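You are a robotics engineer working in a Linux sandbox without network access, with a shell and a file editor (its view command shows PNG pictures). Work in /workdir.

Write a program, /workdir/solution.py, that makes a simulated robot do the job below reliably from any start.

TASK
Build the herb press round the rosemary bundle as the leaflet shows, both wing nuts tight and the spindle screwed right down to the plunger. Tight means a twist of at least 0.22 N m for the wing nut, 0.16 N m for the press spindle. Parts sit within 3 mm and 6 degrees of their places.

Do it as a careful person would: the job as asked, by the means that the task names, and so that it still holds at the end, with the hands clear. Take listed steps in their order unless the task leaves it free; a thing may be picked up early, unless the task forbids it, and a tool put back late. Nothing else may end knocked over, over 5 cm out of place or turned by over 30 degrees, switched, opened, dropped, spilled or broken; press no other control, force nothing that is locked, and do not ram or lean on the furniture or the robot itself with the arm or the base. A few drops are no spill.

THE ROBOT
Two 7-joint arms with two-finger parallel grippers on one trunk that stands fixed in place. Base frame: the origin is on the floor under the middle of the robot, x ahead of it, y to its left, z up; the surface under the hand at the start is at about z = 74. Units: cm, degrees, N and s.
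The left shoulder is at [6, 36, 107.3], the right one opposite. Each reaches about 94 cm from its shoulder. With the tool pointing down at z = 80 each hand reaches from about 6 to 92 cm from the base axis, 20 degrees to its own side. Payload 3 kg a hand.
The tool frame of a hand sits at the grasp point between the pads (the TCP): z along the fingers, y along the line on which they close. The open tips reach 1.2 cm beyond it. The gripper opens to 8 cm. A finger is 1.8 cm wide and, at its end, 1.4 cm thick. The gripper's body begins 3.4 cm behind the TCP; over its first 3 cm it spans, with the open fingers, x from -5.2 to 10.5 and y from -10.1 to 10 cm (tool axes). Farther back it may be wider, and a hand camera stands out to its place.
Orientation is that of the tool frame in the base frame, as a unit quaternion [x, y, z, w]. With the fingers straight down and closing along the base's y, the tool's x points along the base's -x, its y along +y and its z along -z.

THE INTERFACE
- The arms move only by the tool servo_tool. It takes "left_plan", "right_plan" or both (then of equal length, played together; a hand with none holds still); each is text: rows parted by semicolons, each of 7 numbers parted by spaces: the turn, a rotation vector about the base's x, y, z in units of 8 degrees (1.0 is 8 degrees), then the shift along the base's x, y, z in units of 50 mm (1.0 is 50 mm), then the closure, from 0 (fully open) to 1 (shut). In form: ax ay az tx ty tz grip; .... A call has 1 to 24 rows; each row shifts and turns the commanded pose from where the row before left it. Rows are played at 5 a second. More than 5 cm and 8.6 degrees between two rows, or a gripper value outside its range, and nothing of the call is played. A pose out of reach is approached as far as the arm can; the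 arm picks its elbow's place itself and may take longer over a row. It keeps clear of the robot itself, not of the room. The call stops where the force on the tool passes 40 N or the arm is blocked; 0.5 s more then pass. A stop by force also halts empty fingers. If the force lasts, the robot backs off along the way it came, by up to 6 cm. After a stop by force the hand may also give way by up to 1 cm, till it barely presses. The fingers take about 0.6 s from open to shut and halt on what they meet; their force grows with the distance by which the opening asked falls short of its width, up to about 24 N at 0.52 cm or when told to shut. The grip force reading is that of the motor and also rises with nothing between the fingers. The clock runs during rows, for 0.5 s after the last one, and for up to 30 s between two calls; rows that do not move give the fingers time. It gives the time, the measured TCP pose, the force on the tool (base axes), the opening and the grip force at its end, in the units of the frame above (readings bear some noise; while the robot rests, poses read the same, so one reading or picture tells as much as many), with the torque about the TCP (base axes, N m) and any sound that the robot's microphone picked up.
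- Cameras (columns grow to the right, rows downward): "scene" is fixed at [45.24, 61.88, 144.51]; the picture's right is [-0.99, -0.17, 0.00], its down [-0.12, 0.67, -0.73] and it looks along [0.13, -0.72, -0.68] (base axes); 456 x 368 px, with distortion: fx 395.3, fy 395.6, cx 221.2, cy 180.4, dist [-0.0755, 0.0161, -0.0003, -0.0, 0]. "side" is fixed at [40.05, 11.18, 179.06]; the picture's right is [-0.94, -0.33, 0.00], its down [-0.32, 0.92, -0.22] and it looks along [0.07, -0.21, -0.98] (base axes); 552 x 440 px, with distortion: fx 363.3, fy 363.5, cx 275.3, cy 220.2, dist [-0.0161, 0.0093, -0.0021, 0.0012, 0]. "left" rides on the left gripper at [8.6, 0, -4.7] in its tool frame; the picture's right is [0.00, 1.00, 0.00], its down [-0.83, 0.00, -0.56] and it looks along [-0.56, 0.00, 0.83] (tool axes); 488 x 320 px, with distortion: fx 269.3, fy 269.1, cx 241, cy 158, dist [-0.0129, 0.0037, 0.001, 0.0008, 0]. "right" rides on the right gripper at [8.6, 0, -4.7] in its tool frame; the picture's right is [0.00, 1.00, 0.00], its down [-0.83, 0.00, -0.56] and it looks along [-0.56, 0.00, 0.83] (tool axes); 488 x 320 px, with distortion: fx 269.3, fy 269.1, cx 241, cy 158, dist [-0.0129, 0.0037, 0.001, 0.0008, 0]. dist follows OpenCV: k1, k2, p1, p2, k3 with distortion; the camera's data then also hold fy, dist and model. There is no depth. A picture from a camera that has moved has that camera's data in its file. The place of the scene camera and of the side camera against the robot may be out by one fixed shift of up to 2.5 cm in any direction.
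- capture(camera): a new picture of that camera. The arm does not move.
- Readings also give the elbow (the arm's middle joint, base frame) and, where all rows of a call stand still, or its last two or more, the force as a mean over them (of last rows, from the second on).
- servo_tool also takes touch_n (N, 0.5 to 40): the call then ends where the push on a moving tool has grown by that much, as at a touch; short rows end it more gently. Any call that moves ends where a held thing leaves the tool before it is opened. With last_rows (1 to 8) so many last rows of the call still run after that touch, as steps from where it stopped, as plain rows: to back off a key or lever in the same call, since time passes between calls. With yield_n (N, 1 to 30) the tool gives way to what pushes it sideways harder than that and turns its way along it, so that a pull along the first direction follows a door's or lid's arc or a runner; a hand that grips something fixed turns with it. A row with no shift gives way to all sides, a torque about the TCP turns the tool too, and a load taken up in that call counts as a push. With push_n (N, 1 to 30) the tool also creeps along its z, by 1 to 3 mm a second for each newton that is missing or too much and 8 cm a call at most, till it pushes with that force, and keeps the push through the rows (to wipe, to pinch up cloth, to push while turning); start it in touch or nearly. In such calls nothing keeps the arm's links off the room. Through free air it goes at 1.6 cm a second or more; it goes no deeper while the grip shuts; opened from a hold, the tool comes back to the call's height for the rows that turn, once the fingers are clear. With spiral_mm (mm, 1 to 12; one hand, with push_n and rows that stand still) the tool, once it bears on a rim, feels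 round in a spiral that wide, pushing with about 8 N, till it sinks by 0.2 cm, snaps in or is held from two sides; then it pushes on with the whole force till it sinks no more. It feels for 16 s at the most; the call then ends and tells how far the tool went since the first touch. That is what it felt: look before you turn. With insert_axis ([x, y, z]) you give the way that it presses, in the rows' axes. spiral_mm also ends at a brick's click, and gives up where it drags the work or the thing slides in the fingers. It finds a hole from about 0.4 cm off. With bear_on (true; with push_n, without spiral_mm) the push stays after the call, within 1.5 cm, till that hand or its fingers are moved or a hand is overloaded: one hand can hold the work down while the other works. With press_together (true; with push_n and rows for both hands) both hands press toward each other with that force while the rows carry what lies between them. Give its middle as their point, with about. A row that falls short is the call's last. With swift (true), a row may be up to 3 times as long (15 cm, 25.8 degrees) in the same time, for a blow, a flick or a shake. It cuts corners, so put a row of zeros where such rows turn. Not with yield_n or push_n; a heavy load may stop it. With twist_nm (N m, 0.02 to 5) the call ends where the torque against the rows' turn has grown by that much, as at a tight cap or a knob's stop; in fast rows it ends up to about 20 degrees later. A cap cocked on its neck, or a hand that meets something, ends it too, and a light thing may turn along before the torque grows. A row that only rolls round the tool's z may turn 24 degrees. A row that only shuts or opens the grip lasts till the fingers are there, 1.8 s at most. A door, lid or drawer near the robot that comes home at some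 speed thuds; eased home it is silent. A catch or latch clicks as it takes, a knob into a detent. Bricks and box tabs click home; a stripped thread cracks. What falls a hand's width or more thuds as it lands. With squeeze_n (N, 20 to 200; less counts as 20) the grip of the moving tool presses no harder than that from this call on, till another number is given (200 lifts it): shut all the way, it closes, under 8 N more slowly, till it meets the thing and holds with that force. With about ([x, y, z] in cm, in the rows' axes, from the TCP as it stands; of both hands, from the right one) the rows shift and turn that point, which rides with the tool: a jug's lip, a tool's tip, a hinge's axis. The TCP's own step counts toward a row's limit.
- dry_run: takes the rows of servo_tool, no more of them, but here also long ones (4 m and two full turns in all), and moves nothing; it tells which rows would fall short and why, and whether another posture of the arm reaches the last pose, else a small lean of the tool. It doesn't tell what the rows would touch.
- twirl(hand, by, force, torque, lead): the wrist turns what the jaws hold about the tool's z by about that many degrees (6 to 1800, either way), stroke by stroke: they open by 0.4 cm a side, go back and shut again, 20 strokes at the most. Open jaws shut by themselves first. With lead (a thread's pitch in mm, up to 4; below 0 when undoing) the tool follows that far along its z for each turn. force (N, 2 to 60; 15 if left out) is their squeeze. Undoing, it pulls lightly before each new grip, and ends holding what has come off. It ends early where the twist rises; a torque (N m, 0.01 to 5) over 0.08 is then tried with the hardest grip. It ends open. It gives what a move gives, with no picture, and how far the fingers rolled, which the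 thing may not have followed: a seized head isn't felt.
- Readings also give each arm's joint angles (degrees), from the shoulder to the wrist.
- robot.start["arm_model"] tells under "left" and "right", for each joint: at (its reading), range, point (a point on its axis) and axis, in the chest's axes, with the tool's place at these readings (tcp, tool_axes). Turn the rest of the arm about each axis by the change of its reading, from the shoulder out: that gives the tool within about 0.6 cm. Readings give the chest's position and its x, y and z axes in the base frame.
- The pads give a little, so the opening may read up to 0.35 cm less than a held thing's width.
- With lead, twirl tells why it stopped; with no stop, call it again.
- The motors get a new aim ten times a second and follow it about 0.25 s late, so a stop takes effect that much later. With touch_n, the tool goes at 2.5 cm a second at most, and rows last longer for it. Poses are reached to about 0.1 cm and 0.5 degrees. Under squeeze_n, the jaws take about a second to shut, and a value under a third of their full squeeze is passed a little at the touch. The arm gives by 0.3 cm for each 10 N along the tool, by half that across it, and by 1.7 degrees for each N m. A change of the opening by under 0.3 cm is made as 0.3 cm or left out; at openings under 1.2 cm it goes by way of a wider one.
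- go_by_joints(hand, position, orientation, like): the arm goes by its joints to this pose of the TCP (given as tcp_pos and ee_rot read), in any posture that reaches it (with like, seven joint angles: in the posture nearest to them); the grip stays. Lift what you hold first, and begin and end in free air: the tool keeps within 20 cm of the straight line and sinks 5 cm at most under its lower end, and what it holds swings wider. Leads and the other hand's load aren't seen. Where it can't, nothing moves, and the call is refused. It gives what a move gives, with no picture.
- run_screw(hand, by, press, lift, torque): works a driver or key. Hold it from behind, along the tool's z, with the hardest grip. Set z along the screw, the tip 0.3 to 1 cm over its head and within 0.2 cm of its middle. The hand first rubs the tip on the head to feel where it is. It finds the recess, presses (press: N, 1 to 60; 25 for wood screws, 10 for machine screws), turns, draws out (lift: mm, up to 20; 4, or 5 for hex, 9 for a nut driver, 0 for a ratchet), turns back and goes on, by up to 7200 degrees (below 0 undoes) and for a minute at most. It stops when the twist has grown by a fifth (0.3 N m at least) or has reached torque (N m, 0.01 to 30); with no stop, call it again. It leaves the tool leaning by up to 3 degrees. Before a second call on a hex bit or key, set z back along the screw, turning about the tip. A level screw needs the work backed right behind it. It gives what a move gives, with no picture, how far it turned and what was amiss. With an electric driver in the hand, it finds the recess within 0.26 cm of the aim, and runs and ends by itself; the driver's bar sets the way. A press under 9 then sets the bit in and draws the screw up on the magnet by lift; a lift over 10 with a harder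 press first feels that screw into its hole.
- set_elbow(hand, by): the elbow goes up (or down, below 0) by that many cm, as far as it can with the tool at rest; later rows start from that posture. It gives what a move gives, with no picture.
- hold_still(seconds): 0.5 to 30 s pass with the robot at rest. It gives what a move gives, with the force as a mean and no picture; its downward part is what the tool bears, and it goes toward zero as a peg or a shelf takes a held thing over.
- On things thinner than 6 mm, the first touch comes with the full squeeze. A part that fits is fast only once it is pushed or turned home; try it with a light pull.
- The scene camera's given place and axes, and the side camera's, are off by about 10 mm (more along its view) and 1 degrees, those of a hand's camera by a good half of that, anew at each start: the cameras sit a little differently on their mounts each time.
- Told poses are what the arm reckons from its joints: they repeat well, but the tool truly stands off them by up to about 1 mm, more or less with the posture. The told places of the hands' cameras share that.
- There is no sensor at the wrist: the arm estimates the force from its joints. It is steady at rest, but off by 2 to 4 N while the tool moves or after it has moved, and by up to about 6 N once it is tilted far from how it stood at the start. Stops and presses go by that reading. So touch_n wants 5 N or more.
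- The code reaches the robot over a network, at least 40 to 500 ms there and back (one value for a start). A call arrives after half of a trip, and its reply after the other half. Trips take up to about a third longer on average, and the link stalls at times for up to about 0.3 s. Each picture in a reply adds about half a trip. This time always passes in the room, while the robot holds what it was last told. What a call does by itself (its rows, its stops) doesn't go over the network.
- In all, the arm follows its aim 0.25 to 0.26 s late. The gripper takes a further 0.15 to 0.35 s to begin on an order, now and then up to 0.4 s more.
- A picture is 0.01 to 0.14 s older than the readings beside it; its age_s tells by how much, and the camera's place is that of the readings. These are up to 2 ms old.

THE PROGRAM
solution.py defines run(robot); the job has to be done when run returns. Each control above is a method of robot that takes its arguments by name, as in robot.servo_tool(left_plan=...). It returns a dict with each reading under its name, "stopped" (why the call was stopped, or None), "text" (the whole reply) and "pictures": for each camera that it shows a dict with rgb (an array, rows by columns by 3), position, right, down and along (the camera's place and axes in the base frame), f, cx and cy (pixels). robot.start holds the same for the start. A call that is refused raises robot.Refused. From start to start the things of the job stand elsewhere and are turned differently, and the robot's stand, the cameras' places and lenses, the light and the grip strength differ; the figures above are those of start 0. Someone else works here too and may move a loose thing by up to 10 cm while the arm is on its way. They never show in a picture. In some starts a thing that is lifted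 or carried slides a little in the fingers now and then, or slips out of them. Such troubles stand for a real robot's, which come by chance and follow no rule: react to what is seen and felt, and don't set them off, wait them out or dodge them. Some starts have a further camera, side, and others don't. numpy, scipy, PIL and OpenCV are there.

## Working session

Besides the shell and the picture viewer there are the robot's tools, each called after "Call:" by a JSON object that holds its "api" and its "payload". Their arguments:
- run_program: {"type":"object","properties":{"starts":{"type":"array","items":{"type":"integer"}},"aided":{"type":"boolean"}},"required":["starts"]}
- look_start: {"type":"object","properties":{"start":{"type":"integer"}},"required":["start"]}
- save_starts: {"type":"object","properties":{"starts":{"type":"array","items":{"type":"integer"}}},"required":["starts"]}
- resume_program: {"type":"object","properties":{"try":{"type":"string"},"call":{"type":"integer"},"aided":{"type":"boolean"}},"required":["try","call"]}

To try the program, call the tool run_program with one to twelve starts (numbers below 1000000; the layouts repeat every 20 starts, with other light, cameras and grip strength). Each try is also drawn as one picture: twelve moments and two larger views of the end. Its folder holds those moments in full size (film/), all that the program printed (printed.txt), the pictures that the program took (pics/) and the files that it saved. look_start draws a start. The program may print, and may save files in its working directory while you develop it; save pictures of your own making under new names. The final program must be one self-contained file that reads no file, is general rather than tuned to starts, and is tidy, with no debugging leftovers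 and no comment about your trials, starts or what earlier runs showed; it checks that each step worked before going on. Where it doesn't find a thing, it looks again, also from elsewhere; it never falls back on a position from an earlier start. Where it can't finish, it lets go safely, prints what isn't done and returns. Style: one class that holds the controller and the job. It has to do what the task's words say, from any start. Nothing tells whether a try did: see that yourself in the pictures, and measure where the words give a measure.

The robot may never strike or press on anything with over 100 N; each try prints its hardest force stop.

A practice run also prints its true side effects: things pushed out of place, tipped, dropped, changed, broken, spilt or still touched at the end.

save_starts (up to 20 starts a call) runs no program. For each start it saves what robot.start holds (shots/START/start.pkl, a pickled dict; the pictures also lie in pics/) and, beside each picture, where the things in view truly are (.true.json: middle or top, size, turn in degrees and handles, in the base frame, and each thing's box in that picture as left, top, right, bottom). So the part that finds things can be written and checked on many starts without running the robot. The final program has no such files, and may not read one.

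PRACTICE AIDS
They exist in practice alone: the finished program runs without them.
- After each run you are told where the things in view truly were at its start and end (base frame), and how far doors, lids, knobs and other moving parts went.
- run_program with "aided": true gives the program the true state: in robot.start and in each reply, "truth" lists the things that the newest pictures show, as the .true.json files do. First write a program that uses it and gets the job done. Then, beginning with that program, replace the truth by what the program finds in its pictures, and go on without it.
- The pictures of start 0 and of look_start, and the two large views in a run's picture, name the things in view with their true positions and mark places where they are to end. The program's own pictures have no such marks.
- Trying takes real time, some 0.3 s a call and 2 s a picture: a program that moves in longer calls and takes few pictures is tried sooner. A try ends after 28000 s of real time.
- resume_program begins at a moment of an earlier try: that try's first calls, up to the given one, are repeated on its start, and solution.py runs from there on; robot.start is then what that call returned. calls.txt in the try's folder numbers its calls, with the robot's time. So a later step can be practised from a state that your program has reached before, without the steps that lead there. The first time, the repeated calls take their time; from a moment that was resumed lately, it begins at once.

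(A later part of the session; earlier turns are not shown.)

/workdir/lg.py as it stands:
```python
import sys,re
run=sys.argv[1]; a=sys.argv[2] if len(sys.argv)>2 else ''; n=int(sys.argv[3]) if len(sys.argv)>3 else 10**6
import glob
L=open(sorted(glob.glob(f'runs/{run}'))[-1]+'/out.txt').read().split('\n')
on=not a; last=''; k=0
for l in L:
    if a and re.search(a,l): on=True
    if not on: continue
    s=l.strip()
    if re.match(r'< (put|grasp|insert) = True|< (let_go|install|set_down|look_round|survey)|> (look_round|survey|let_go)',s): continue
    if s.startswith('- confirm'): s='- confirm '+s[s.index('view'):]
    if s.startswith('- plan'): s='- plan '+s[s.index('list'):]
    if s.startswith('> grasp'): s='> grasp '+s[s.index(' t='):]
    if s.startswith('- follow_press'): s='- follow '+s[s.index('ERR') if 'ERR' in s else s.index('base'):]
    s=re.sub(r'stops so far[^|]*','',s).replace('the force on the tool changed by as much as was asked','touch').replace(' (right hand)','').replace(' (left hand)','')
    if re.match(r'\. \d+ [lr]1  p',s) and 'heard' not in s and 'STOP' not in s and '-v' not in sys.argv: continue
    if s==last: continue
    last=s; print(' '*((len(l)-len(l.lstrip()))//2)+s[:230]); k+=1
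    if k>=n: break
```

```bash
cd /workdir; python lg.py 017_start2 'install nut' 260 | cut -c1-210
```

```text
> install nut [54.50 -18.21 75.70] tilt 92.7 sc 0.57 ERR [0.20 0.19 0.10] ttilt 90 yaw -128/-127 on base [-7.8 0.0 14.8] t=320.2 n=183
 > find nut [54.50 -18.21 75.70] tilt 92.7 sc 0.57 ERR [0.20 0.19 0.10] ttilt 90 yaw -128/-127 t=320.2 n=183
  > look_closer nut [54.50 -18.21 75.70] tilt 92.7 sc 0.57 ERR [0.20 0.19 0.10] ttilt 90 yaw -128/-127 list13 t=320.2 n=183
   - follow ERR [0.05 0.21 -0.05] ttilt 0 yaw 18/-162 fit 0.65
  < look_closer = nut [54.36 -18.37 75.57] tilt 89.1 sc 0.92 ERR [0.06 0.03 -0.03] ttilt 90 yaw -128/-127
 < find = None nut [54.36 -18.37 75.57] tilt 89.1 sc 1.00 ERR [0.06 0.03 -0.03] ttilt 90 yaw -128/-127
 - plan list56 = None
 - plan list56 = way(r [54.0 -18.1 76.3] lean 19 roll -114 str 41 glean 70 at [0.0 0.0 1.5] cost 2.4)
 > grasp  t=331.0 n=191
  - confirm view51 = True nut [54.35 -18.37 75.58] tilt 89.3 sc 1.00 ERR [0.05 0.03 -0.02] ttilt 90 yaw -128/-127 rate 0.98
  . 195 r9 {'touch_n': 9} p=[54.05, -18.09, 76.29] F=[-1.2, 0.9, 0.8] M=0.05 w=5.58 g=0.0 q7=118.6
  . 196 r1 {'squeeze_n': 200} p=[54.05, -18.09, 76.3] F=[-1.2, 0.8, 0.8] M=0.04 w=3.74 g=33.6 q7=118.7
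 - measure_load view52 = True nut [54.38 -18.39 81.55] tilt 89.3 sc 1.00 ERR [0.08 0.01 0.05] ttilt 90 yaw -128/-127 held [-1.19 -0.00 1.15] ax [0.94 -0.00 -0.34] x [0.10 -0.95 0.28] 1.07
 > put on right board [7.1 2.1 4.3] t=346.4 n=198
  - measure_load view53 = True nut [55.98 -37.31 82.21] tilt 0.4 sc 1.00 ERR [0.08 -0.01 0.21] ttilt 1 yaw -159/-159 held [-0.90 -0.02 1.05] ax [0.94 0.01 -0.34] x [0.11 -0.95 0.28] 1.13
  - follow ERR [0.00 0.27 -0.05] ttilt 0 yaw 18/-162 fit 0.75
  > insert right [56.41 -37.88 79.51] on right board [7.1 2.1 4.3] [0.00 0.00 0.00] t=352.7 n=202
   . 203 r5 {'touch_n': 8} p=[56.41, -37.86, 80.1] F=[-0.2, -0.1, 0.2] M=-0.34 w=3.74 g=34.0 q7=37.4
    . 204 r5 {'touch_n': 6} p=[56.41, -37.88, 79.77] F=[0.1, -0.6, 0.8] M=-0.28 w=3.74 g=33.8 q7=37.2 STOP stopped in row 5: touch;
   - lower right 79.51 = None left 0.26
    . 205 r3 {'touch_n': 6} p=[56.41, -37.88, 79.77] F=[0.4, -0.3, 0.5] M=-0.27 w=3.74 g=34.0 q7=37.2 STOP stopped in row 3: touch;
   - lower right 79.51 = None left 0.26
  - follow ERR [0.00 0.27 -0.05] ttilt 0 yaw 18/-162 fit 0.75
  - confirm view54 = True nut [56.03 -37.42 79.50] tilt 0.0 sc 1.00 ERR [0.03 -0.12 0.10] ttilt 0 yaw -160/-159 rate 1.01
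 - plan list1 = way(r [56.0 -37.4 80.0] lean 0 roll -23 str 42 glean 0 at [0.0 0.0 1.6] cost 0.2)
 > grasp  t=362.9 n=211
  - confirm view55 = True nut [55.98 -37.34 79.38] tilt 0.0 sc 1.00 ERR [-0.02 -0.04 -0.02] ttilt 0 yaw -159/-159 rate 1.1
  . 215 r10 {'touch_n': 9} p=[55.92, -37.37, 79.88] F=[-1.5, 0.6, 1.8] M=-0.09 w=4.0 g=0.1 q7=3.5
  . 216 r1 {'squeeze_n': 200} p=[55.93, -37.37, 79.88] F=[-1.5, 0.3, 1.7] M=-0.08 w=1.6 g=33.6 q7=3.5
 - measure_load view56 = True nut [55.97 -37.40 85.40] tilt 0.2 sc 1.00 ERR [-0.03 0.00 -0.00] ttilt 0 yaw -159/-159 held [0.00 0.00 1.55] ax [-0.00 0.00 -1.00] x [1.00 -0.00 0.00] 0.98
 > put on base [-7.8 0.0 14.8] t=376.8 n=218
  - measure_load view57 = True nut [51.71 4.81 92.64] tilt 0.2 sc 1.00 ERR [0.11 0.01 0.04] ttilt 0 yaw -42/-42 held [0.00 0.00 1.55] ax [-0.00 0.00 -1.00] x [1.00 -0.00 0.00] 1.02
  - follow ERR [0.10 0.04 -0.05] ttilt 0 yaw 18/-162 fit 0.75
  > insert right [51.90 4.49 90.35] on base [-7.8 0.0 14.8] [0.00 0.00 0.00] t=384.0 n=222
   . 223 r5 {'touch_n': 8} p=[51.92, 4.49, 91.11] F=[-1.7, 0.1, 1.3] M=-0.17 w=1.6 g=34.2 q7=-69.8
    . 224 r7 {'touch_n': 6} p=[51.88, 4.39, 90.3] F=[-0.9, -0.3, 1.2] M=-0.02 w=1.6 g=34.0 q7=-69.5 STOP stopped in row 7: touch;
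   - lower right 90.35 = None left -0.05
 > screw_down nut [51.90 4.49 89.89] tilt 0.0 sc 1.00 ERR [0.10 -0.01 -0.01] ttilt 0 yaw -42/-35 on base [-7.8 0.0 14.8] t=387.9 n=224
   . 225 r24 {'twist_nm': 0.4} p=[51.8, 4.49, 90.23] F=[-4.8, 1.2, 1.9] M=0.13 w=1.51 g=34.1 q7=101.0
  - stroke right . = 186.90
  - follow ERR [0.05 0.04 -0.05] ttilt 0 yaw 18/-162 fit 0.75
  - confirm view58 = True nut [51.87 4.44 89.72] tilt 0.0 sc 1.00 ERR [0.07 -0.06 -0.08] ttilt 0 yaw 131/152 rate 0.71
   . 230 r9 {'twist_nm': 0.55} p=[51.63, 4.64, 90.13] F=[-8.7, 3.6, 2.0] M=-0.09 w=1.51 g=34.3 q7=100.4
  - stroke right . = 179.83
   . 234 r9 {'twist_nm': 0.55} p=[51.64, 4.68, 90.02] F=[-9.7, 3.3, 1.6] M=0.04 w=1.51 g=34.3 q7=99.9
  - stroke right . = 180.00
   . 238 r9 {'twist_nm': 0.55} p=[51.66, 4.65, 89.96] F=[-7.4, 1.6, 4.4] M=0.0 w=1.51 g=34.1 q7=99.6
  - stroke right . = 180.00
   . 242 r9 {'twist_nm': 0.55} p=[51.66, 4.65, 89.88] F=[-10.7, 2.8, 3.6] M=-0.05 w=1.51 g=34.2 q7=99.1
  - stroke right . = 180.00
  - follow ERR [0.07 0.05 -0.05] ttilt 0 yaw 18/-162 fit 0.74
  - confirm view59 = True nut [51.91 4.43 89.44] tilt 0.0 sc 1.00 ERR [0.11 -0.07 -0.06] ttilt 0 yaw 131/155 rate 0.78
   . 247 r10 {'twist_nm': 0.55} p=[51.6, 4.55, 89.72] F=[-14.7, 2.6, 4.1] M=-0.07 w=1.52 g=34.5 q7=98.9
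  - stroke right . = 180.47
   . 251 r9 {'twist_nm': 0.55} p=[51.75, 4.39, 89.62] F=[-12.6, -0.3, 2.7] M=-0.1 w=1.51 g=34.6 q7=98.2
  - stroke right . = 180.00
   . 255 r23 {'twist_nm': 0.4} p=[51.79, 4.37, 89.56] F=[-13.0, -1.7, 5.5] M=-0.17 w=1.51 g=33.4 q7=98.0
  - stroke right . = 180.00
   . 259 r23 {'twist_nm': 0.4} p=[51.76, 4.41, 89.51] F=[-10.4, 1.2, 1.6] M=-0.15 w=1.51 g=34.0 q7=97.9
  - stroke right . = 180.00
  - follow ERR [0.03 0.00 -0.05] ttilt 0 yaw 19/-161 fit 0.73
  - confirm view60 = True nut [52.00 4.19 89.22] tilt 0.0 sc 1.00 ERR [0.10 -0.01 -0.08] ttilt 0 yaw 131/155 rate 0.79
   . 264 r23 {'twist_nm': 0.4} p=[51.94, 4.35, 89.63] F=[-10.2, 3.5, 0.1] M=-0.11 w=1.51 g=34.1 q7=97.2
  - stroke right . = 180.03
   . 268 r23 {'twist_nm': 0.4} p=[52.2, 4.07, 89.66] F=[-7.8, -1.8, 2.8] M=-0.04 w=1.51 g=33.9 q7=96.8
  - stroke right . = 180.00
   . 272 r23 {'twist_nm': 0.4} p=[52.2, 4.06, 89.63] F=[-6.5, -2.8, 2.6] M=-0.08 w=1.51 g=34.4 q7=96.0
  - stroke right . = 180.00
   . 276 r23 {'twist_nm': 0.4} p=[52.25, 3.93, 89.83] F=[-1.9, 0.1, 1.3] M=0.15 w=1.54 g=34.1 q7=-37.7 STOP stopped in row 6: the torque grew by the amount asked; the commanded pose is now the measured one
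  - stroke right . = 35.88
  - follow ERR [0.06 -0.02 -0.05] ttilt 0 yaw 20/-160 fit 0.73
  - confirm view61 = True nut [51.83 4.26 89.00] tilt 0.0 sc 1.00 ERR [-0.37 0.26 -0.10] ttilt 0 yaw -80/-55 rate 0.48
 < screw_down = False nut [51.83 4.26 89.00] tilt 0.0 sc 0.00 ERR [-0.37 0.26 -0.10] ttilt 0 yaw -80/-55
 > find nut [51.83 4.26 89.00] tilt 0.0 sc 0.00 ERR [-0.37 0.26 -0.10] ttilt 0 yaw -80/-55 t=522.9 n=280
  > look_closer nut [51.83 4.26 89.00] tilt 0.0 sc 0.00 ERR [-0.37 0.26 -0.10] ttilt 0 yaw -80/-55 list13 t=522.9 n=280
   - follow ERR [0.06 -0.03 -0.05] ttilt 0 yaw 20/-160 fit 0.71
  < look_closer = nut [52.26 3.98 89.08] tilt 0.4 sc 1.01 ERR [0.06 -0.02 -0.02] ttilt 0 yaw 126/-55
 < find = None nut [52.26 3.98 89.08] tilt 0.0 sc 1.00 ERR [0.06 -0.02 -0.02] ttilt 0 yaw 126/-55
 > screw_down nut [52.26 3.98 89.08] tilt 0.0 sc 1.00 ERR [0.06 -0.02 -0.02] ttilt 0 yaw 126/-55 on base [-7.8 0.0 14.8] t=533.8 n=286
  - plan list2 = way(r [52.3 4.0 89.5] lean 0 roll 40 str 52 glean 0 at [0.0 0.0 1.6] cost 0.3)
  > grasp  t=533.8 n=287
   - confirm view65 = True nut [52.27 3.99 89.07] tilt 0.0 sc 1.00 ERR [0.07 -0.01 -0.03] ttilt 0 yaw 126/-55 rate 1.11
   . 291 r10 {'touch_n': 9} p=[52.24, 3.99, 89.5] F=[-1.6, -0.3, 1.8] M=0.13 w=4.0 g=0.1 q7=-67.9
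   . 292 r1 {'squeeze_n': 200} p=[52.26, 3.98, 89.51] F=[-2.4, -1.4, 3.3] M=0.15 w=1.6 g=33.6 q7=-67.9
   . 293 r22 {'twist_nm': 0.4} p=[52.24, 4.0, 89.5] F=[-1.9, -0.9, -0.6] M=-0.23 w=1.55 g=33.9 q7=-23.3 STOP stopped in row 8: the torque grew by the amount asked; the commanded pose is now the measured one
  - stroke right . = 48.08
  - follow ERR [0.06 -0.02 -0.05] ttilt 0 yaw 20/-160 fit 0.74
  - confirm view66 = True nut [52.22 3.95 89.10] tilt 0.0 sc 1.00 ERR [0.02 -0.05 0.00] ttilt 0 yaw 80/-72 rate 0.76
   . 298 r16 {'twist_nm': 0.4} p=[52.22, 3.97, 89.55] F=[-0.8, 2.4, 0.3] M=-0.11 w=1.56 g=34.7 q7=-21.3 STOP stopped in row 2: the torque grew by the amount asked; the commanded pose is now the measured one
  - stroke right . = 2.26
   . 302 r16 {'twist_nm': 0.4} p=[52.22, 3.99, 89.55] F=[-0.2, 1.6, 1.7] M=-0.11 w=1.55 g=34.0 q7=-19.0 STOP stopped in row 2: the torque grew by the amount asked; the commanded pose is now the measured one
  - stroke right . = 2.47
   . 306 r16 {'twist_nm': 0.4} p=[52.23, 4.0, 89.54] F=[-2.1, -0.5, 0.4] M=0.03 w=1.55 g=34.2 q7=-15.8 STOP stopped in row 2: the torque grew by the amount asked; the commanded pose is now the measured one
  - stroke right . = 3.61
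   . 310 r15 {'twist_nm': 0.4} p=[52.23, 4.01, 89.54] F=[-1.1, -0.5, 1.9] M=-0.11 w=1.56 g=34.1 q7=-12.6 STOP stopped in row 2: the torque grew by the amount asked; the commanded pose is now the measured one
  - stroke right . = 3.49
  - follow ERR [0.06 0.08 -0.05] ttilt 0 yaw 20/-160 fit 0.76
  - confirm view67 = True nut [52.22 4.01 89.09] tilt 0.0 sc 1.00 ERR [0.02 0.01 -0.01] ttilt 0 yaw 69/-83 rate 0.72
   . 315 r15 {'twist_nm': 0.4} p=[52.23, 4.0, 89.54] F=[-0.5, -0.1, 2.4] M=-0.14 w=1.57 g=34.3 q7=-11.5 STOP stopped in row 2: the torque grew by the amount asked; the commanded pose is now the measured one
  - stroke right . = 0.83
   . 319 r15 {'twist_nm': 0.4} p=[52.23, 4.01, 89.54] F=[0.9, -0.2, 3.1] M=0.17 w=1.57 g=34.4 q7=-9.7 STOP stopped in row 2: the torque grew by the amount asked; the commanded pose is now the measured one
  - stroke right . = 1.86
   . 323 r14 {'twist_nm': 0.4} p=[52.23, 4.0, 89.54] F=[-1.4, 1.7, 0.7] M=-0.15 w=1.57 g=34.2 q7=-8.3 STOP stopped in row 2: the torque grew by the amount asked; the commanded pose is now the measured one
  - stroke right . = 1.57
   . 327 r14 {'twist_nm': 0.4} p=[52.23, 4.01, 89.54] F=[-1.9, 0.5, 1.6] M=-0.04 w=1.56 g=34.1 q7=-7.4 STOP stopped in row 2: the torque grew by the amount asked; the commanded pose is now the measured one
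  - stroke right . = 1.11
  - follow ERR [0.07 0.09 -0.05] ttilt 0 yaw 20/-160 fit 0.75
  - confirm view68 = True nut [52.25 4.05 89.06] tilt 0.0 sc 1.00 ERR [0.05 0.05 -0.04] ttilt 0 yaw 63/-89 rate 0.72
   . 332 r14 {'twist_nm': 0.4} p=[52.22, 3.99, 89.54] F=[-1.3, 0.1, 1.2] M=0.11 w=1.57 g=33.7 q7=-5.5 STOP stopped in row 2: the torque grew by the amount asked; the commanded pose is now the measured one
  - stroke right . = 1.53
   . 336 r14 {'twist_nm': 0.4} p=[52.23, 4.0, 89.54] F=[-2.1, 0.4, 2.3] M=0.03 w=1.58 g=33.7 q7=-3.5 STOP stopped in row 2: the torque grew by the amount asked; the commanded pose is now the measured one
  - stroke right . = 2.13
   . 340 r14 {'twist_nm': 0.4} p=[52.23, 4.01, 89.54] F=[-1.0, 0.4, 1.3] M=0.3 w=1.58 g=33.4 q7=-3.1 STOP stopped in row 2: the torque grew by the amount asked; the commanded pose is now the measured one
  - stroke right . = 0.52
   . 344 r14 {'twist_nm': 0.4} p=[52.23, 4.01, 89.54] F=[-1.8, 1.0, 2.1] M=0.27 w=1.58 g=34.4 q7=-2.2 STOP stopped in row 2: the torque grew by the amount asked; the commanded pose is now the measured one
  - stroke right . = 0.92
  - follow ERR [0.07 0.08 -0.05] ttilt 0 yaw 20/-160 fit 0.74
  - confirm view69 = True nut [52.26 4.05 89.07] tilt 0.0 sc 1.00 ERR [0.06 0.05 -0.03] ttilt 0 yaw 58/-93 rate 0.71
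   . 349 r13 {'twist_nm': 0.4} p=[52.22, 3.98, 89.55] F=[-0.1, -0.5, 1.2] M=0.36 w=1.58 g=33.8 q7=-2.2 STOP stopped in row 2: the torque grew by the amount asked; the commanded pose is now the measured one
  - stroke right . = -0.41
  - follow ERR [0.07 0.08 -0.05] ttilt 0 yaw 20/-160 fit 0.75
  - confirm view70 = True nut [52.22 4.02 89.10] tilt 0.0 sc 1.00 ERR [0.02 0.02 0.00] ttilt 0 yaw 57/-94 rate 0.7
 < screw_down = True nut [52.22 4.02 89.10] tilt 0.0 sc 1.00 ERR [0.02 0.02 0.00] ttilt 0 yaw 57/-94
> install nut [55.98 -29.50 75.68] tilt 90.0 sc 0.55 ERR [0.18 0.20 0.08] ttilt 90 yaw -130/-130 on base [7.8 0.0 14.8] t=623.2 n=352
 > find nut [55.98 -29.50 75.68] tilt 90.0 sc 0.55 ERR [0.18 0.20 0.08] ttilt 90 yaw -130/-130 t=623.2 n=352
  > look_closer nut [55.98 -29.50 75.68] tilt 90.0 sc 0.55 ERR [0.18 0.20 0.08] ttilt 90 yaw -130/-130 list13 t=623.2 n=352
   - follow ERR [0.07 0.08 -0.05] ttilt 0 yaw 20/-160 fit 0.49
  < look_closer = nut [55.81 -29.66 75.60] tilt 87.9 sc 0.92 ERR [0.01 0.04 -0.00] ttilt 90 yaw -130/-130
 < find = None nut [55.81 -29.66 75.60] tilt 87.9 sc 1.00 ERR [0.01 0.04 -0.00] ttilt 90 yaw -130/-130
 - plan list36 = None
 - plan list36 = way(r [55.5 -29.4 76.2] lean 18 roll -101 str 39 glean 70 at [0.0 0.0 1.5] cost 2.2)
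 > grasp  t=635.0 n=360
  - confirm view74 = True nut [55.82 -29.67 75.61] tilt 89.0 sc 1.00 ERR [0.02 0.03 0.01] ttilt 90 yaw -131/-130 rate 1.0
  . 364 r9 {'touch_n': 9} p=[55.48, -29.4, 76.25] F=[-0.3, 0.9, 0.7] M=-0.16 w=5.58 g=0.1 q7=106.5
  . 365 r1 {'squeeze_n': 200} p=[55.47, -29.44, 76.26] F=[-1.1, 1.9, 0.3] M=-0.08 w=3.74 g=33.9 q7=107.4
 - measure_load view75 = True nut [55.78 -29.72 81.58] tilt 88.8 sc 1.00 ERR [0.08 -0.02 -0.02] ttilt 90 yaw -130/-130 held [-1.20 0.00 1.12] ax [0.94 0.00 -0.34] x [0.11 -0.95 0.29] 1.11
 > put on right board [7.1 2.1 4.3] t=649.8 n=367
  - measure_load view76 = True nut [56.00 -37.47 82.17] tilt 0.1 sc 1.00 ERR [0.00 -0.07 0.27] ttilt 1 yaw -159/-159 held [-0.94 -0.01 0.98] ax [0.94 0.00 -0.34] x [0.11 -0.95 0.29] 1.12
  - follow ERR [0.01 0.25 -0.04] ttilt 0 yaw 20/-160 fit 0.78
  > insert right [56.37 -37.81 79.52] on right board [7.1 2.1 4.3] [0.00 0.00 0.00] t=656.1 n=371
   . 372 r5 {'touch_n': 8} p=[56.4, -37.68, 80.12] F=[0.2, -1.6, 0.6] M=-0.25 w=3.74 g=34.0 q7=30.0
    . 373 r5 {'touch_n': 6} p=[56.38, -37.69, 79.8] F=[0.2, -0.9, 1.1] M=-0.19 w=3.74 g=33.8 q7=29.9 STOP stopped in row 5: touch;
   - lower right 79.52 = None left 0.28
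    . 374 r3 {'touch_n': 6} p=[56.37, -37.69, 79.8] F=[0.8, -0.9, 1.3] M=-0.16 w=3.74 g=33.1 q7=29.9 STOP stopped in row 3: touch;
   - lower right 79.52 = None left 0.28
  - follow ERR [0.01 0.25 -0.04] ttilt 0 yaw 20/-160 fit 0.78
  - confirm view77 = True nut [56.04 -37.28 79.49] tilt 0.0 sc 1.00 ERR [0.04 -0.08 0.09] ttilt 0 yaw -160/-159 rate 1.05
 - plan list1 = way(r [56.0 -37.3 80.0] lean 0 roll -23 str 42 glean 0 at [0.0 0.0 1.6] cost 0.2)
 > grasp  t=666.1 n=380
  - confirm view78 = True nut [55.99 -37.23 79.38] tilt 0.0 sc 1.00 ERR [-0.01 -0.03 -0.02] ttilt 0 yaw -159/-159 rate 1.1
  . 384 r10 {'touch_n': 9} p=[55.95, -37.2, 79.75] F=[-1.9, 0.5, 1.3] M=-0.07 w=4.0 g=0.0 q7=-7.3
  . 385 r1 {'squeeze_n': 200} p=[55.96, -37.24, 79.82] F=[-1.8, 0.1, 1.4] M=-0.09 w=1.6 g=34.0 q7=-7.4
 - measure_load view79 = True nut [56.00 -37.30 85.34] tilt 0.1 sc 1.00 ERR [-0.00 0.00 -0.06] ttilt 0 yaw -159/-159 held [0.00 0.00 1.55] ax [-0.00 -0.00 -1.00] x [1.00 -0.00 0.00] 0.98
 > put on base [7.8 0.0 14.8] t=680.2 n=387
  - measure_load view80 = True nut [66.93 9.39 92.60] tilt 0.0 sc 1.00 ERR [0.03 -0.01 -0.10] ttilt 0 yaw -55/-55 held [0.00 0.00 1.55] ax [-0.00 -0.00 -1.00] x [1.00 -0.00 0.00] 1.05
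  - follow ERR [0.09 0.01 -0.02] ttilt 0 yaw 20/-160 fit 0.68
  > insert right [67.06 9.25 90.42] on base [7.8 0.0 14.8] [0.00 0.00 0.00] t=687.8 n=391
   . 392 r5 {'touch_n': 8} p=[67.03, 9.26, 91.21] F=[-0.7, 1.0, 1.5] M=0.0 w=1.6 g=33.6 q7=-75.5
    . 393 r7 {'touch_n': 6} p=[66.98, 9.25, 90.25] F=[-1.2, -1.1, 3.4] M=-0.06 w=1.55 g=34.0 q7=-75.3 STOP stopped in row 7: touch;
   - lower right 90.42 = None left -0.17
 > screw_down nut [67.06 9.25 89.96] tilt 0.0 sc 1.00 ERR [0.16 -0.05 0.06] ttilt 0 yaw -54/-39 on base [7.8 0.0 14.8] t=692.0 n=393
   . 394 r23 {'twist_nm': 0.4} p=[66.82, 9.48, 90.22] F=[-4.0, 5.3, 0.6] M=-0.1 w=1.51 g=34.1 q7=94.2
  - stroke right . = 179.76
  - follow ERR [0.01 -0.01 0.05] ttilt 0 yaw 19/-160 fit 0.47
  - confirm view81 = True nut [67.01 9.28 89.72] tilt 0.0 sc 1.00 ERR [0.11 -0.02 -0.08] ttilt 0 yaw 127/149 rate 0.78
   . 399 r9 {'twist_nm': 0.55} p=[66.7, 9.64, 90.07] F=[-8.3, 7.7, -0.3] M=-0.09 w=1.51 g=34.1 q7=93.6
  - stroke right . = 179.96
   . 403 r9 {'twist_nm': 0.55} p=[66.75, 9.63, 90.05] F=[-10.8, 4.8, 1.9] M=0.01 w=1.51 g=34.1 q7=93.1
  - stroke right . = 180.00
   . 407 r9 {'twist_nm': 0.55} p=[66.75, 9.62, 89.92] F=[-10.9, 5.9, 5.0] M=-0.16 w=1.51 g=34.0 q7=92.9
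  - stroke right . = 180.00
   . 411 r9 {'twist_nm': 0.55} p=[66.76, 9.64, 89.81] F=[-7.8, 3.9, 2.9] M=0.01 w=1.51 g=34.2 q7=93.0
  - stroke right . = 180.00
  - follow ERR [-0.03 0.10 0.26] ttilt 0 yaw 15/-160 fit 0.34
  - confirm view82 = True nut [67.01 9.36 89.51] tilt 0.0 sc 1.00 ERR [0.11 0.06 0.01] ttilt 0 yaw 128/150 rate 0.75
 < screw_down = False nut [67.01 9.36 89.51] tilt 0.0 sc 0.00 ERR [0.11 0.06 0.01] ttilt 0 yaw 128/150
 > find nut [67.01 9.36 89.51] tilt 0.0 sc 0.00 ERR [0.11 0.06 0.01] ttilt 0 yaw 128/150 t=741.3 n=415
  > look_closer nut [67.01 9.36 89.51] tilt 0.0 sc 0.00 ERR [0.11 0.06 0.01] ttilt 0 yaw 128/150 list13 t=741.3 n=415
   - follow ERR [-0.03 0.10 0.26] ttilt 0 yaw 15/-160 fit 0.17
  < look_closer = nut [66.96 9.34 89.54] tilt 0.5 sc 1.07 ERR [0.06 0.04 0.04] ttilt 0 yaw 150/150
 < find = None nut [66.96 9.34 89.54] tilt 0.0 sc 1.00 ERR [0.06 0.04 0.04] ttilt 0 yaw 151/150
 - plan list3 = way(l [67.0 9.3 90.0] lean 0 roll 39 str 58 glean 0 at [0.0 0.0 1.6] cost 0.8)
 > grasp  t=761.7 n=424
  - confirm view86 = True nut [66.94 9.33 89.55] tilt 0.0 sc 1.00 ERR [0.04 0.03 0.05] ttilt 0 yaw 151/150 rate 1.2
  . 428 l10 {'touch_n': 9} p=[66.9, 9.35, 90.05] F=[0.9, 0.6, 1.4] M=0.0 w=3.98 g=0.0 q7=13.4
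  . 429 l1 {'squeeze_n': 200} p=[66.91, 9.35, 90.06] F=[1.0, 0.7, 1.6] M=0.01 w=1.6 g=33.5 q7=13.4
 . 430 l6  p=[67.0, 9.35, 93.94] F=[0.0, -0.4, 0.6] M=-0.16 w=0.0 g=26.3 q7=11.8 STOP stopped in row 5: the held thing left the tool; the commanded pose is now the measured one
 > find nut [67.00 9.35 93.48] tilt 0.1 sc 0.00 ERR [0.00 -0.15 3.98] ttilt 0 yaw 150/151 t=773.9 n=430
  > look_closer nut [67.00 9.35 93.48] tilt 0.1 sc 0.00 ERR [0.00 -0.15 3.98] ttilt 0 yaw 150/151 list13 t=773.9 n=430
   - follow ERR [-0.03 -0.00 0.26] ttilt 0 yaw 15/-160 fit 0.14
  < look_closer = nut [66.93 9.45 89.53] tilt 0.2 sc 1.06 ERR [-0.07 -0.05 0.03] ttilt 0 yaw 151/151
 < find = None nut [66.93 9.45 89.53] tilt 0.0 sc 1.00 ERR [-0.07 -0.05 0.03] ttilt 0 yaw 151/151
 - plan list3 = way(l [66.9 9.5 90.0] lean 0 roll 39 str 58 glean 0 at [0.0 0.0 1.6] cost 0.6)
 > grasp  t=784.1 n=438
  - confirm view90 = True nut [66.93 9.46 89.53] tilt 0.0 sc 1.00 ERR [-0.07 -0.04 0.03] ttilt 0 yaw 151/151 rate 1.18
  . 442 l9 {'touch_n': 9} p=[66.93, 9.47, 90.0] F=[0.5, -0.9, 0.8] M=0.01 w=4.0 g=0.0 q7=13.1
  . 443 l1 {'squeeze_n': 200} p=[66.94, 9.49, 89.99] F=[1.0, -0.6, 0.8] M=0.04 w=1.6 g=34.1 q7=13.1
 . 444 l5  p=[66.94, 9.48, 94.43] F=[2.5, -0.1, 0.7] M=-0.12 w=0.0 g=26.9 q7=12.0 STOP stopped in row 5: the held thing left the tool; the commanded pose is now the measured one
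 > find nut [66.94 9.48 93.97] tilt 0.2 sc 0.00 ERR [-0.06 -0.12 4.47] ttilt 0 yaw 151/151 t=802.4 n=444
  > look_closer nut [66.94 9.48 93.97] tilt 0.2 sc 0.00 ERR [-0.06 -0.12 4.47] ttilt 0 yaw 151/151 list13 t=802.4 n=444
   - follow ERR [-0.13 -0.10 0.26] ttilt 0 yaw 15/-160 fit 0.11
  < look_closer = nut [66.93 9.59 89.54] tilt 0.2 sc 1.05 ERR [-0.07 -0.01 0.04] ttilt 0 yaw 151/151
 < find = None nut [66.92 9.59 89.54] tilt 0.0 sc 1.00 ERR [-0.08 -0.01 0.04] ttilt 0 yaw 151/151
 - plan list3 = way(l [66.9 9.6 90.0] lean 0 roll 39 str 58 glean 0 at [0.0 0.0 1.6] cost 0.5)
 > grasp  t=812.4 n=452
  - confirm view94 = True nut [66.92 9.59 89.53] tilt 0.0 sc 1.00 ERR [-0.08 -0.01 0.03] ttilt 0 yaw 151/151 rate 1.2
  . 456 l10 {'touch_n': 9} p=[66.98, 9.6, 89.91] F=[1.2, -1.4, 2.4] M=-0.22 w=4.0 g=0.0 q7=14.3
  . 457 l1 {'squeeze_n': 200} p=[66.98, 9.6, 89.87] F=[2.1, -1.4, 2.2] M=-0.23 w=1.6 g=34.2 q7=14.3
 . 458 l6  p=[67.03, 9.66, 93.87] F=[0.8, -0.7, 0.7] M=-0.18 w=0.0 g=26.4 q7=12.6 STOP stopped in row 5: the held thing left the tool; the commanded pose is now the measured one
 > find nut [67.03 9.66 93.41] tilt 0.1 sc 0.00 ERR [0.03 -0.14 3.91] ttilt 0 yaw 151/150 t=832.2 n=458
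  > look_closer nut [67.03 9.66 93.41] tilt 0.1 sc 0.00 ERR [0.03 -0.14 3.91] ttilt 0 yaw 151/150 list13 t=832.2 n=458
   - follow ERR [-0.13 -0.20 0.26] ttilt 0 yaw 15/-159 fit 0.13
  < look_closer = nut [66.95 9.80 89.50] tilt 0.6 sc 1.05 ERR [-0.05 0.00 0.00] ttilt 0 yaw 150/150
 < find = None nut [66.95 9.81 89.51] tilt 0.0 sc 1.00 ERR [-0.05 0.01 0.01] ttilt 0 yaw 150/150
 - plan list3 = way(l [66.9 9.8 90.0] lean 0 roll 39 str 58 glean 0 at [0.0 0.0 1.6] cost 0.6)
 > grasp  t=842.6 n=466
  - confirm view98 = True nut [66.94 9.81 89.51] tilt 0.0 sc 1.00 ERR [-0.06 0.01 0.01] ttilt 0 yaw 150/150 rate 1.23
  . 470 l9 {'touch_n': 9} p=[66.96, 9.81, 90.02] F=[0.7, -1.0, 1.4] M=-0.11 w=3.98 g=0.1 q7=14.0
  . 471 l1 {'squeeze_n': 200} p=[66.96, 9.82, 89.97] F=[0.3, -0.6, 1.3] M=-0.09 w=1.61 g=33.9 q7=14.0
 . 472 l5  p=[67.1, 9.82, 94.53] F=[0.0, -0.1, 0.2] M=-0.19 w=0.0 g=26.6 q7=11.8 STOP stopped in row 5: the held thing left the tool; the commanded pose is now the measured one
 > find nut [67.10 9.82 94.07] tilt 0.0 sc 0.00 ERR [0.10 -0.18 4.57] ttilt 0 yaw 150/151 t=861.2 n=472
  > look_closer nut [67.10 9.82 94.07] tilt 0.0 sc 0.00 ERR [0.10 -0.18 4.57] ttilt 0 yaw 150/151 list13 t=861.2 n=472
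   - follow ERR [-0.13 -0.30 0.26] ttilt 0 yaw 15/-158 fit 0.13
  < look_closer = nut [66.92 9.96 89.53] tilt 0.5 sc 1.05 ERR [-0.08 -0.04 0.03] ttilt 0 yaw 151/151
 < find = None nut [66.92 9.96 89.54] tilt 0.0 sc 1.00 ERR [-0.08 -0.04 0.04] ttilt 0 yaw 150/151
 - plan list3 = way(l [66.9 10.0 90.0] lean 0 roll 39 str 58 glean 0 at [0.0 0.0 1.6] cost 0.5)
 > grasp  t=871.4 n=480
  - confirm view102 = True nut [66.92 9.97 89.54] tilt 0.0 sc 1.00 ERR [-0.08 -0.03 0.04] ttilt 0 yaw 150/151 rate 1.21
  . 484 l10 {'touch_n': 9} p=[66.92, 9.96, 90.0] F=[0.8, -1.0, 0.2] M=0.02 w=4.0 g=0.1 q7=13.8
  . 485 l1 {'squeeze_n': 200} p=[66.93, 10.01, 90.01] F=[1.3, -0.7, 0.6] M=0.02 w=1.6 g=34.1 q7=13.8
 . 486 l6  p=[67.0, 10.03, 94.13] F=[0.1, -0.6, 0.6] M=-0.14 w=0.0 g=26.3 q7=12.5 STOP stopped in row 5: the held thing left the tool; the commanded pose is now the measured one
 > find nut [67.00 10.03 93.67] tilt 0.3 sc 0.00 ERR [0.00 -0.17 4.17] ttilt 0 yaw 151/151 t=889.2 n=486
  > look_closer nut [67.00 10.03 93.67] tilt 0.3 sc 0.00 ERR [0.00 -0.17 4.17] ttilt 0 yaw 151/151 list13 t=889.2 n=486
   - follow ERR [-0.13 -0.40 0.26] ttilt 0 yaw 15/-158 fit 0.12
  < look_closer = nut [66.91 10.14 89.54] tilt 0.3 sc 1.08 ERR [-0.09 -0.06 0.04] ttilt 0 yaw 151/151
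 < find = None nut [66.91 10.14 89.55] tilt 0.0 sc 1.00 ERR [-0.09 -0.06 0.05] ttilt 0 yaw 151/151
 - plan list3 = way(l [66.9 10.1 90.0] lean 0 roll 39 str 57 glean 0 at [0.0 0.0 1.6] cost 0.5)
 > grasp  t=899.6 n=494
  - confirm view106 = True nut [66.91 10.14 89.54] tilt 0.0 sc 1.00 ERR [-0.09 -0.06 0.04] ttilt 0 yaw 151/151 rate 1.16
  . 498 l10 {'touch_n': 9} p=[66.91, 10.15, 90.09] F=[0.7, 0.3, 0.5] M=-0.08 w=3.97 g=0.1 q7=14.6
  . 499 l1 {'squeeze_n': 200} p=[66.92, 10.17, 90.05] F=[0.9, 0.6, 0.5] M=-0.09 w=1.6 g=34.1 q7=14.6
 . 500 l6  p=[66.87, 10.21, 94.22] F=[-0.4, -0.9, -0.1] M=-0.15 w=0.0 g=26.5 q7=12.8 STOP stopped in row 5: the held thing left the tool; the commanded pose is now the measured one
 > find nut [66.87 10.21 93.76] tilt 0.2 sc 0.00 ERR [-0.03 -0.19 4.26] ttilt 0 yaw 151/152 t=918.4 n=500
  > look_closer nut [66.87 10.21 93.76] tilt 0.2 sc 0.00 ERR [-0.03 -0.19 4.26] ttilt 0 yaw 151/152 list13 t=918.4 n=500
   - follow ERR [-0.23 -0.60 0.26] ttilt 0 yaw 15/-157 fit 0.14
  < look_closer = nut [66.90 10.36 89.52] tilt 0.7 sc 1.04 ERR [-0.00 -0.04 0.02] ttilt 0 yaw 152/152
 < find = None nut [66.90 10.36 89.52] tilt 0.0 sc 1.00 ERR [-0.00 -0.04 0.02] ttilt 0 yaw 152/152
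 - plan list3 = way(l [66.9 10.4 90.0] lean 0 roll 40 str 57 glean 0 at [0.0 0.0 1.6] cost 0.6)
 > grasp  t=928.7 n=508
  - confirm view110 = True nut [66.90 10.37 89.52] tilt 0.0 sc 1.00 ERR [0.00 -0.03 0.02] ttilt 0 yaw 152/152 rate 1.19
  . 512 l9 {'touch_n': 9} p=[66.94, 10.39, 90.03] F=[0.7, -0.6, 0.1] M=-0.03 w=3.97 g=0.0 q7=14.9
  . 513 l1 {'squeeze_n': 200} p=[66.94, 10.39, 90.04] F=[1.0, -0.4, 0.1] M=-0.03 w=1.6 g=33.6 q7=14.9
 . 514 l5  p=[66.89, 10.38, 94.53] F=[0.6, 0.1, -0.5] M=-0.08 w=0.0 g=26.2 q7=13.7 STOP stopped in row 5: the held thing left the tool; the commanded pose is now the measured one
 > find nut [66.89 10.38 94.07] tilt 0.4 sc 0.00 ERR [-0.01 -0.12 4.57] ttilt 0 yaw 152/152 t=946.8 n=514
  > look_closer nut [66.89 10.38 94.07] tilt 0.4 sc 0.00 ERR [-0.01 -0.12 4.57] ttilt 0 yaw 152/152 list13 t=946.8 n=514
   - follow ERR [-0.23 -0.60 0.26] ttilt 0 yaw 15/-157 fit 0.13
  < look_closer = nut [66.90 10.48 89.54] tilt 0.6 sc 1.03 ERR [-0.00 -0.02 0.04] ttilt 0 yaw 152/152
 < find = None nut [66.89 10.48 89.53] tilt 0.0 sc 1.00 ERR [-0.01 -0.02 0.03] ttilt 0 yaw 152/152
 - plan list3 = way(l [66.9 10.5 90.0] lean 0 roll 40 str 57 glean 0 at [0.0 0.0 1.6] cost 0.7)
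 > grasp  t=956.8 n=522
```

```bash
cd /workdir && python lg.py 017_start7 'install nut' 130 | cut -c1-200
```

```text
> install nut [68.57 -18.90 75.61] tilt 88.0 sc 0.61 ERR [-0.03 0.00 0.01] ttilt 90 yaw 123/124 on base [-7.8 0.0 14.8] t=402.1 n=248
 > find nut [68.57 -18.90 75.61] tilt 88.0 sc 0.61 ERR [-0.03 0.00 0.01] ttilt 90 yaw 123/124 t=402.1 n=248
  > look_closer nut [68.57 -18.90 75.61] tilt 88.0 sc 0.61 ERR [-0.03 0.00 0.01] ttilt 90 yaw 123/124 list13 t=402.1 n=248
   - follow ERR [0.02 0.08 -0.05] ttilt 0 yaw 14/-166 fit 0.69
  < look_closer = nut [68.56 -18.93 75.60] tilt 90.4 sc 1.05 ERR [-0.04 -0.03 -0.00] ttilt 90 yaw 123/124
 < find = None nut [68.56 -18.93 75.60] tilt 90.4 sc 1.00 ERR [-0.04 -0.03 -0.00] ttilt 90 yaw 123/124
 - plan list23 = None
 - plan list23 = way(r [68.9 -18.7 76.3] lean 20 roll -32 str 64 glean -70 at [0.0 0.0 1.5] cost 2.5)
 > grasp  t=411.6 n=256
  - confirm view75 = True nut [68.57 -18.93 75.60] tilt 90.1 sc 1.00 ERR [-0.03 -0.03 -0.00] ttilt 90 yaw 124/124 rate 1.07
  . 260 r9 {'touch_n': 9} p=[68.88, -18.73, 76.24] F=[1.2, -0.1, -0.2] M=-0.12 w=5.57 g=0.1 q7=7.6
  . 261 r1 {'squeeze_n': 200} p=[68.88, -18.73, 76.27] F=[1.3, -0.1, -0.3] M=-0.13 w=3.72 g=41.7 q7=7.7
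 - measure_load view76 = True nut [68.80 -18.33 82.37] tilt 123.6 sc 1.00 ERR [2.50 2.87 6.77] ttilt 122 yaw -20/138 held [0.69 1.07 -0.42] ax [-0.70 -0.63 0.33] x [-0.02 -0.44 -0.90] 0.47
 > put on crossbar [-3.2 0.0 1.4] t=423.2 n=263
 < put = False
 > set_down t=423.2 n=263
  > put on right board [7.1 2.1 4.3] t=423.2 n=263
  < put = False
  > put on crossbar [-3.2 0.0 1.4] t=423.2 n=263
  < put = False
  > put on crossbar [3.2 0.0 1.4] t=423.2 n=263
  < put = False
  > put on right board [-3.0 -4.0 0.8] t=423.2 n=263
  < put = False
  > put on right board [-3.0 -7.0 0.8] t=423.2 n=263
  < put = False
  . 264 r5  p=[68.91, -18.69, 82.31] F=[0.6, -0.3, -0.9] M=-0.02 w=0.0 g=32.6 q7=7.5 STOP stopped in row 1: the held thing left the tool; the commanded pose is now the measured one
   . 265 r21 {'touch_n': 6} p=[68.91, -18.66, 76.92] F=[1.1, -1.5, 1.7] M=-0.16 w=0.0 g=32.5 q7=7.5
  - lower right 77.02 = None left -0.10
 > find nut [68.77 -18.32 76.96] tilt 123.5 sc 0.00 ERR [2.47 2.88 1.36] ttilt 122 yaw -20/138 t=432.2 n=267
  > look_closer nut [68.77 -18.32 76.96] tilt 123.5 sc 0.00 ERR [2.47 2.88 1.36] ttilt 122 yaw -20/138 list13 t=432.2 n=267
   - follow ERR [0.00 0.08 -0.05] ttilt 0 yaw 14/-166 fit 0.71
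  < look_closer = nut [67.07 -19.99 75.02] tilt 115.0 sc 0.20 ERR [0.77 1.21 -0.58] ttilt 122 yaw -34/138
  > look_closer nut [66.23 -21.24 75.57] tilt 119.4 sc 0.89 ERR [-0.07 -0.04 -0.03] ttilt 122 yaw -42/138 list13 t=454.0 n=279
   - follow ERR [0.04 0.09 -0.05] ttilt 0 yaw 14/-166 fit 0.64
  < look_closer = nut [66.20 -21.23 75.63] tilt 123.3 sc 1.02 ERR [-0.10 -0.03 0.03] ttilt 122 yaw -42/138
 < find = None nut [66.20 -21.23 75.63] tilt 123.3 sc 1.00 ERR [-0.10 -0.03 0.03] ttilt 122 yaw -42/138
 - plan list18 = None
 - plan list18 = way(r [66.1 -21.3 76.0] lean 0 roll -11 str 54 glean 123 at [0.0 0.0 1.2] cost 4.3)
 > grasp  t=466.8 n=286
  - confirm view86 = True nut [66.22 -21.23 75.64] tilt 124.7 sc 1.00 ERR [-0.08 -0.03 0.04] ttilt 122 yaw -42/138 rate 1.12
  . 290 r9 {'touch_n': 9} p=[66.11, -21.38, 76.05] F=[1.6, 0.1, 1.6] M=-0.02 w=5.4 g=0.0 q7=2.4
  . 291 r1 {'squeeze_n': 200} p=[66.11, -21.36, 76.04] F=[1.3, 0.2, 1.5] M=-0.03 w=3.86 g=42.1 q7=2.4
 - measure_load view87 = True nut [66.23 -21.31 81.58] tilt 124.6 sc 1.00 ERR [-0.07 -0.01 0.08] ttilt 122 yaw -42/138 held [-0.99 0.00 -0.17] ax [0.84 0.00 0.54] x [-0.01 -1.00 0.01] 1.19
 > set_down t=477.2 n=293
  > put on right board [7.1 2.1 4.3] t=477.2 n=293
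  < put = False
  > put on crossbar [-3.2 0.0 1.4] t=477.2 n=293
  < put = False
  > put on crossbar [3.2 0.0 1.4] t=477.2 n=293
  < put = False
  > put on right board [-3.0 -4.0 0.8] t=477.2 n=293
   - measure_load view88 = True nut [66.62 -23.43 78.44] tilt 124.4 sc 1.00 ERR [-0.08 -0.03 0.04] ttilt 122 yaw -131/48 held [-0.99 0.00 -0.17] ax [0.84 0.00 0.54] x [-0.01 -1.00 0.01] 1.09
   - follow ERR [0.04 0.09 -0.05] ttilt 0 yaw 14/-166 fit 0.76
   > insert right [66.53 -23.30 76.30] on right board [-3.0 -4.0 0.8] [0.00 0.00 0.00] t=482.6 n=297
    . 298 r5 {'touch_n': 8} p=[66.47, -23.25, 76.89] F=[-1.0, 0.0, -1.7] M=0.22 w=3.86 g=42.1 q7=86.8
     . 299 r5 {'touch_n': 6} p=[66.5, -23.26, 76.15] F=[-1.1, -0.4, -0.5] M=-0.02 w=3.86 g=42.2 q7=87.0
    - lower right 76.30 = None left -0.15
   - follow ERR [0.04 0.09 -0.05] ttilt 0 yaw 14/-166 fit 0.76
   - confirm view89 = True nut [66.66 -23.43 75.49] tilt 125.8 sc 1.00 ERR [0.06 -0.03 -0.11] ttilt 122 yaw -132/48 rate 1.19
 - plan list35 = None
 - plan list35 = way(r [66.4 -23.2 76.3] lean 36 roll 61 str 50 glean -90 at [0.0 0.0 1.5] cost 2.4)
 > grasp  t=490.0 n=304
  - confirm view90 = True nut [66.61 -23.38 75.58] tilt 125.1 sc 1.00 ERR [0.01 0.02 -0.02] ttilt 122 yaw -132/48 rate 1.05
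  . 309 r9 {'touch_n': 9} p=[66.38, -23.22, 76.39] F=[0.4, 0.7, 1.2] M=0.27 w=5.57 g=0.1 q7=-52.8
  . 310 r1 {'squeeze_n': 200} p=[66.39, -23.21, 76.38] F=[0.4, 0.7, 1.3] M=0.26 w=3.84 g=41.8 q7=-52.8
 - measure_load view91 = True nut [66.57 -23.42 81.62] tilt 124.8 sc 1.00 ERR [-0.03 -0.02 0.02] ttilt 122 yaw -132/48 held [0.93 0.00 0.81] ax [-1.00 0.00 -0.00] x [-0.00 1.00 -0.02] 1.06
 > set_down t=505.3 n=312
  > put on right board [7.1 2.1 4.3] t=505.3 n=312
  < put = False
  > put on crossbar [-3.2 0.0 1.4] t=505.3 n=312
  < put = False
  > put on crossbar [3.2 0.0 1.4] t=505.3 n=312
  < put = False
  > put on right board [-3.0 -4.0 0.8] t=505.3 n=312
   - measure_load view92 = True nut [66.76 -23.38 78.37] tilt 125.1 sc 1.00 ERR [-0.04 0.02 0.07] ttilt 122 yaw 138/-42 held [0.93 0.00 0.81] ax [-1.00 0.00 -0.00] x [-0.00 1.00 -0.02] 1.09
   - follow ERR [0.04 0.09 -0.05] ttilt 0 yaw 14/-166 fit 0.77
   > insert right [66.83 -23.11 76.64] on right board [-3.0 -4.0 0.8] [0.00 0.00 0.00] t=511.9 n=316
    . 317 r5 {'touch_n': 8} p=[66.77, -23.17, 77.27] F=[1.2, -1.2, -0.4] M=-0.17 w=3.84 g=41.9 q7=-8.6
     . 318 r5 {'touch_n': 6} p=[66.79, -23.16, 76.58] F=[1.3, -1.1, 0.5] M=-0.17 w=3.84 g=42.2 q7=-8.5
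    - lower right 76.64 = None left -0.06
   - follow ERR [0.04 0.09 -0.05] ttilt 0 yaw 14/-166 fit 0.77
   - confirm view93 = True nut [66.28 -23.40 75.54] tilt 128.7 sc 1.00 ERR [0.18 0.10 -0.06] ttilt 90 yaw 136/-48 rate 0.6
 - plan list21 = None
 - plan list21 = way(r [66.5 -23.2 76.3] lean 39 roll -27 str 67 glean -90 at [0.0 0.0 1.5] cost 2.8)
 > grasp  t=519.4 n=323
  - confirm view94 = True nut [66.19 -23.42 75.68] tilt 128.0 sc 1.00 ERR [0.09 0.08 0.08] ttilt 90 yaw 135/-48 rate 0.59
  . 327 r9 {'touch_n': 9} p=[66.38, -23.17, 76.34] F=[0.6, -0.4, 1.1] M=-0.13 w=5.6 g=0.0 q7=-3.7
  . 328 r1 {'squeeze_n': 200} p=[66.4, -23.19, 76.34] F=[0.0, -0.7, 3.8] M=-0.14 w=3.72 g=41.9 q7=-3.7
 - measure_load view95 = True nut [66.14 -23.41 81.87] tilt 128.1 sc 1.00 ERR [0.04 0.09 0.37] ttilt 90 yaw 135/-48 held [1.13 0.06 0.53] ax [-1.00 -0.01 0.00] x [-0.01 0.98 0.17] 0.67
 > set_down t=528.9 n=330
  > put on right board [7.1 2.1 4.3] t=528.9 n=330
  < put = False
  > put on crossbar [-3.2 0.0 1.4] t=528.9 n=330
  < put = False
  > put on crossbar [3.2 0.0 1.4] t=528.9 n=330
  < put = False
  > put on right board [-3.0 -4.0 0.8] t=528.9 n=330
   - measure_load view96 = True nut [66.48 -23.26 78.85] tilt 127.8 sc 1.00 ERR [-0.12 0.04 0.55] ttilt 90 yaw -120/57 held [1.33 0.07 0.39] ax [-1.00 -0.00 -0.00] x [-0.00 0.99 0.17] 0.63
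   - follow ERR [0.04 0.09 -0.05] ttilt 0 yaw 14/-166 fit 0.31
   > insert right [66.29 -23.06 76.29] on right board [-3.0 -4.0 0.8] [0.00 0.00 0.00] t=537.3 n=334
    . 335 r5 {'touch_n': 8} p=[66.34, -23.16, 77.0] F=[-0.1, 0.8, 0.5] M=0.28 w=3.72 g=41.8 q7=-52.0
     . 336 r5 {'touch_n': 6} p=[66.35, -23.06, 76.37] F=[0.7, -0.3, 4.1] M=0.15 w=3.72 g=41.7 q7=-51.7
    - lower right 76.29 = None left 0.08
   - follow ERR [0.04 0.09 -0.05] ttilt 0 yaw 14/-166 fit 0.31
   - confirm view97 = True nut [66.64 -23.35 75.85] tilt 126.0 sc 1.00 ERR [-0.16 0.05 0.25] ttilt 90 yaw -123/57 rate 0.59
 - plan list41 = None
 - plan list41 = way(r [66.4 -23.1 76.3] lean 36 roll 66 str 49 glean -90 at [0.0 0.0 1.5] cost 2.2)
 > grasp  t=544.8 n=341
  - confirm view98 = True nut [66.65 -23.35 75.76] tilt 119.6 sc 1.00 ERR [-0.15 0.05 0.16] ttilt 90 yaw -122/57 rate 0.66
  . 345 r9 {'touch_n': 9} p=[66.4, -23.15, 76.37] F=[-1.2, 0.0, -0.3] M=0.32 w=5.6 g=0.0 q7=-60.8
  . 346 r1 {'squeeze_n': 200} p=[66.36, -23.13, 76.4] F=[-0.7, 0.2, -0.8] M=0.19 w=0.0 g=31.5 q7=-60.6
 < grasp = False
 > find nut [66.65 -23.35 75.76] tilt 119.6 sc 0.00 ERR [1.15 -10.65 0.16] ttilt 83 yaw -122/-62 t=555.9 n=348
  > look_closer nut [66.65 -23.35 75.76] tilt 119.6 sc 0.00 ERR [1.15 -10.65 0.16] ttilt 83 yaw -122/-62 list13 t=555.9 n=348
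   - follow ERR [0.07 0.18 -0.05] ttilt 0 yaw 14/-166 fit 0.66
  < look_closer = nut [68.23 -24.46 76.77] tilt 94.2 sc 0.03 ERR [2.73 -11.76 1.17] ttilt 83 yaw -82/-62
  > look_closer nut [78.75 -30.79 75.63] tilt 91.9 sc 1.02 ERR [-0.05 0.01 0.03] ttilt 90 yaw 146/-34 list13 t=580.7 n=361
   - follow ERR [-0.06 0.36 -0.05] ttilt 0 yaw 14/-166 fit 0.67
  < look_closer = nut [78.77 -30.79 75.59] tilt 91.2 sc 1.02 ERR [-0.03 0.01 -0.01] ttilt 90 yaw 146/-34
 < find = None nut [78.77 -30.79 75.59] tilt 91.2 sc 1.00 ERR [-0.03 0.01 -0.01] ttilt 90 yaw 146/-34
 - plan list7 = None
 - plan list7 = way(r [79.0 -30.5 76.0] lean 1 roll 5 str 66 glean -90 at [0.0 0.0 1.5] cost 3.8)
 > grasp  t=594.2 n=368
  - confirm view108 = True nut [78.76 -30.79 75.60] tilt 91.4 sc 1.00 ERR [-0.04 0.01 -0.00] ttilt 90 yaw 146/-34 rate 1.1
  . 372 r9 {'touch_n': 9} p=[78.98, -30.55, 76.01] F=[-0.2, 0.2, 0.1] M=0.1 w=5.59 g=0.1 q7=-31.2
  . 373 r1 {'squeeze_n': 200} p=[78.97, -30.57, 76.0] F=[-0.1, 0.2, 0.2] M=0.11 w=3.72 g=41.7 q7=-31.2
 - measure_load view109 = True nut [78.74 -30.85 81.57] tilt 91.4 sc 1.00 ERR [-0.06 -0.05 -0.03] ttilt 90 yaw 146/-35 held [1.49 0.00 0.46] ax [-1.00 0.00 -0.00] x [0.00 0.95 0.31] 1.17
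 > set_down t=604.6 n=375
  > put on right board [7.1 2.1 4.3] t=604.6 n=375
```

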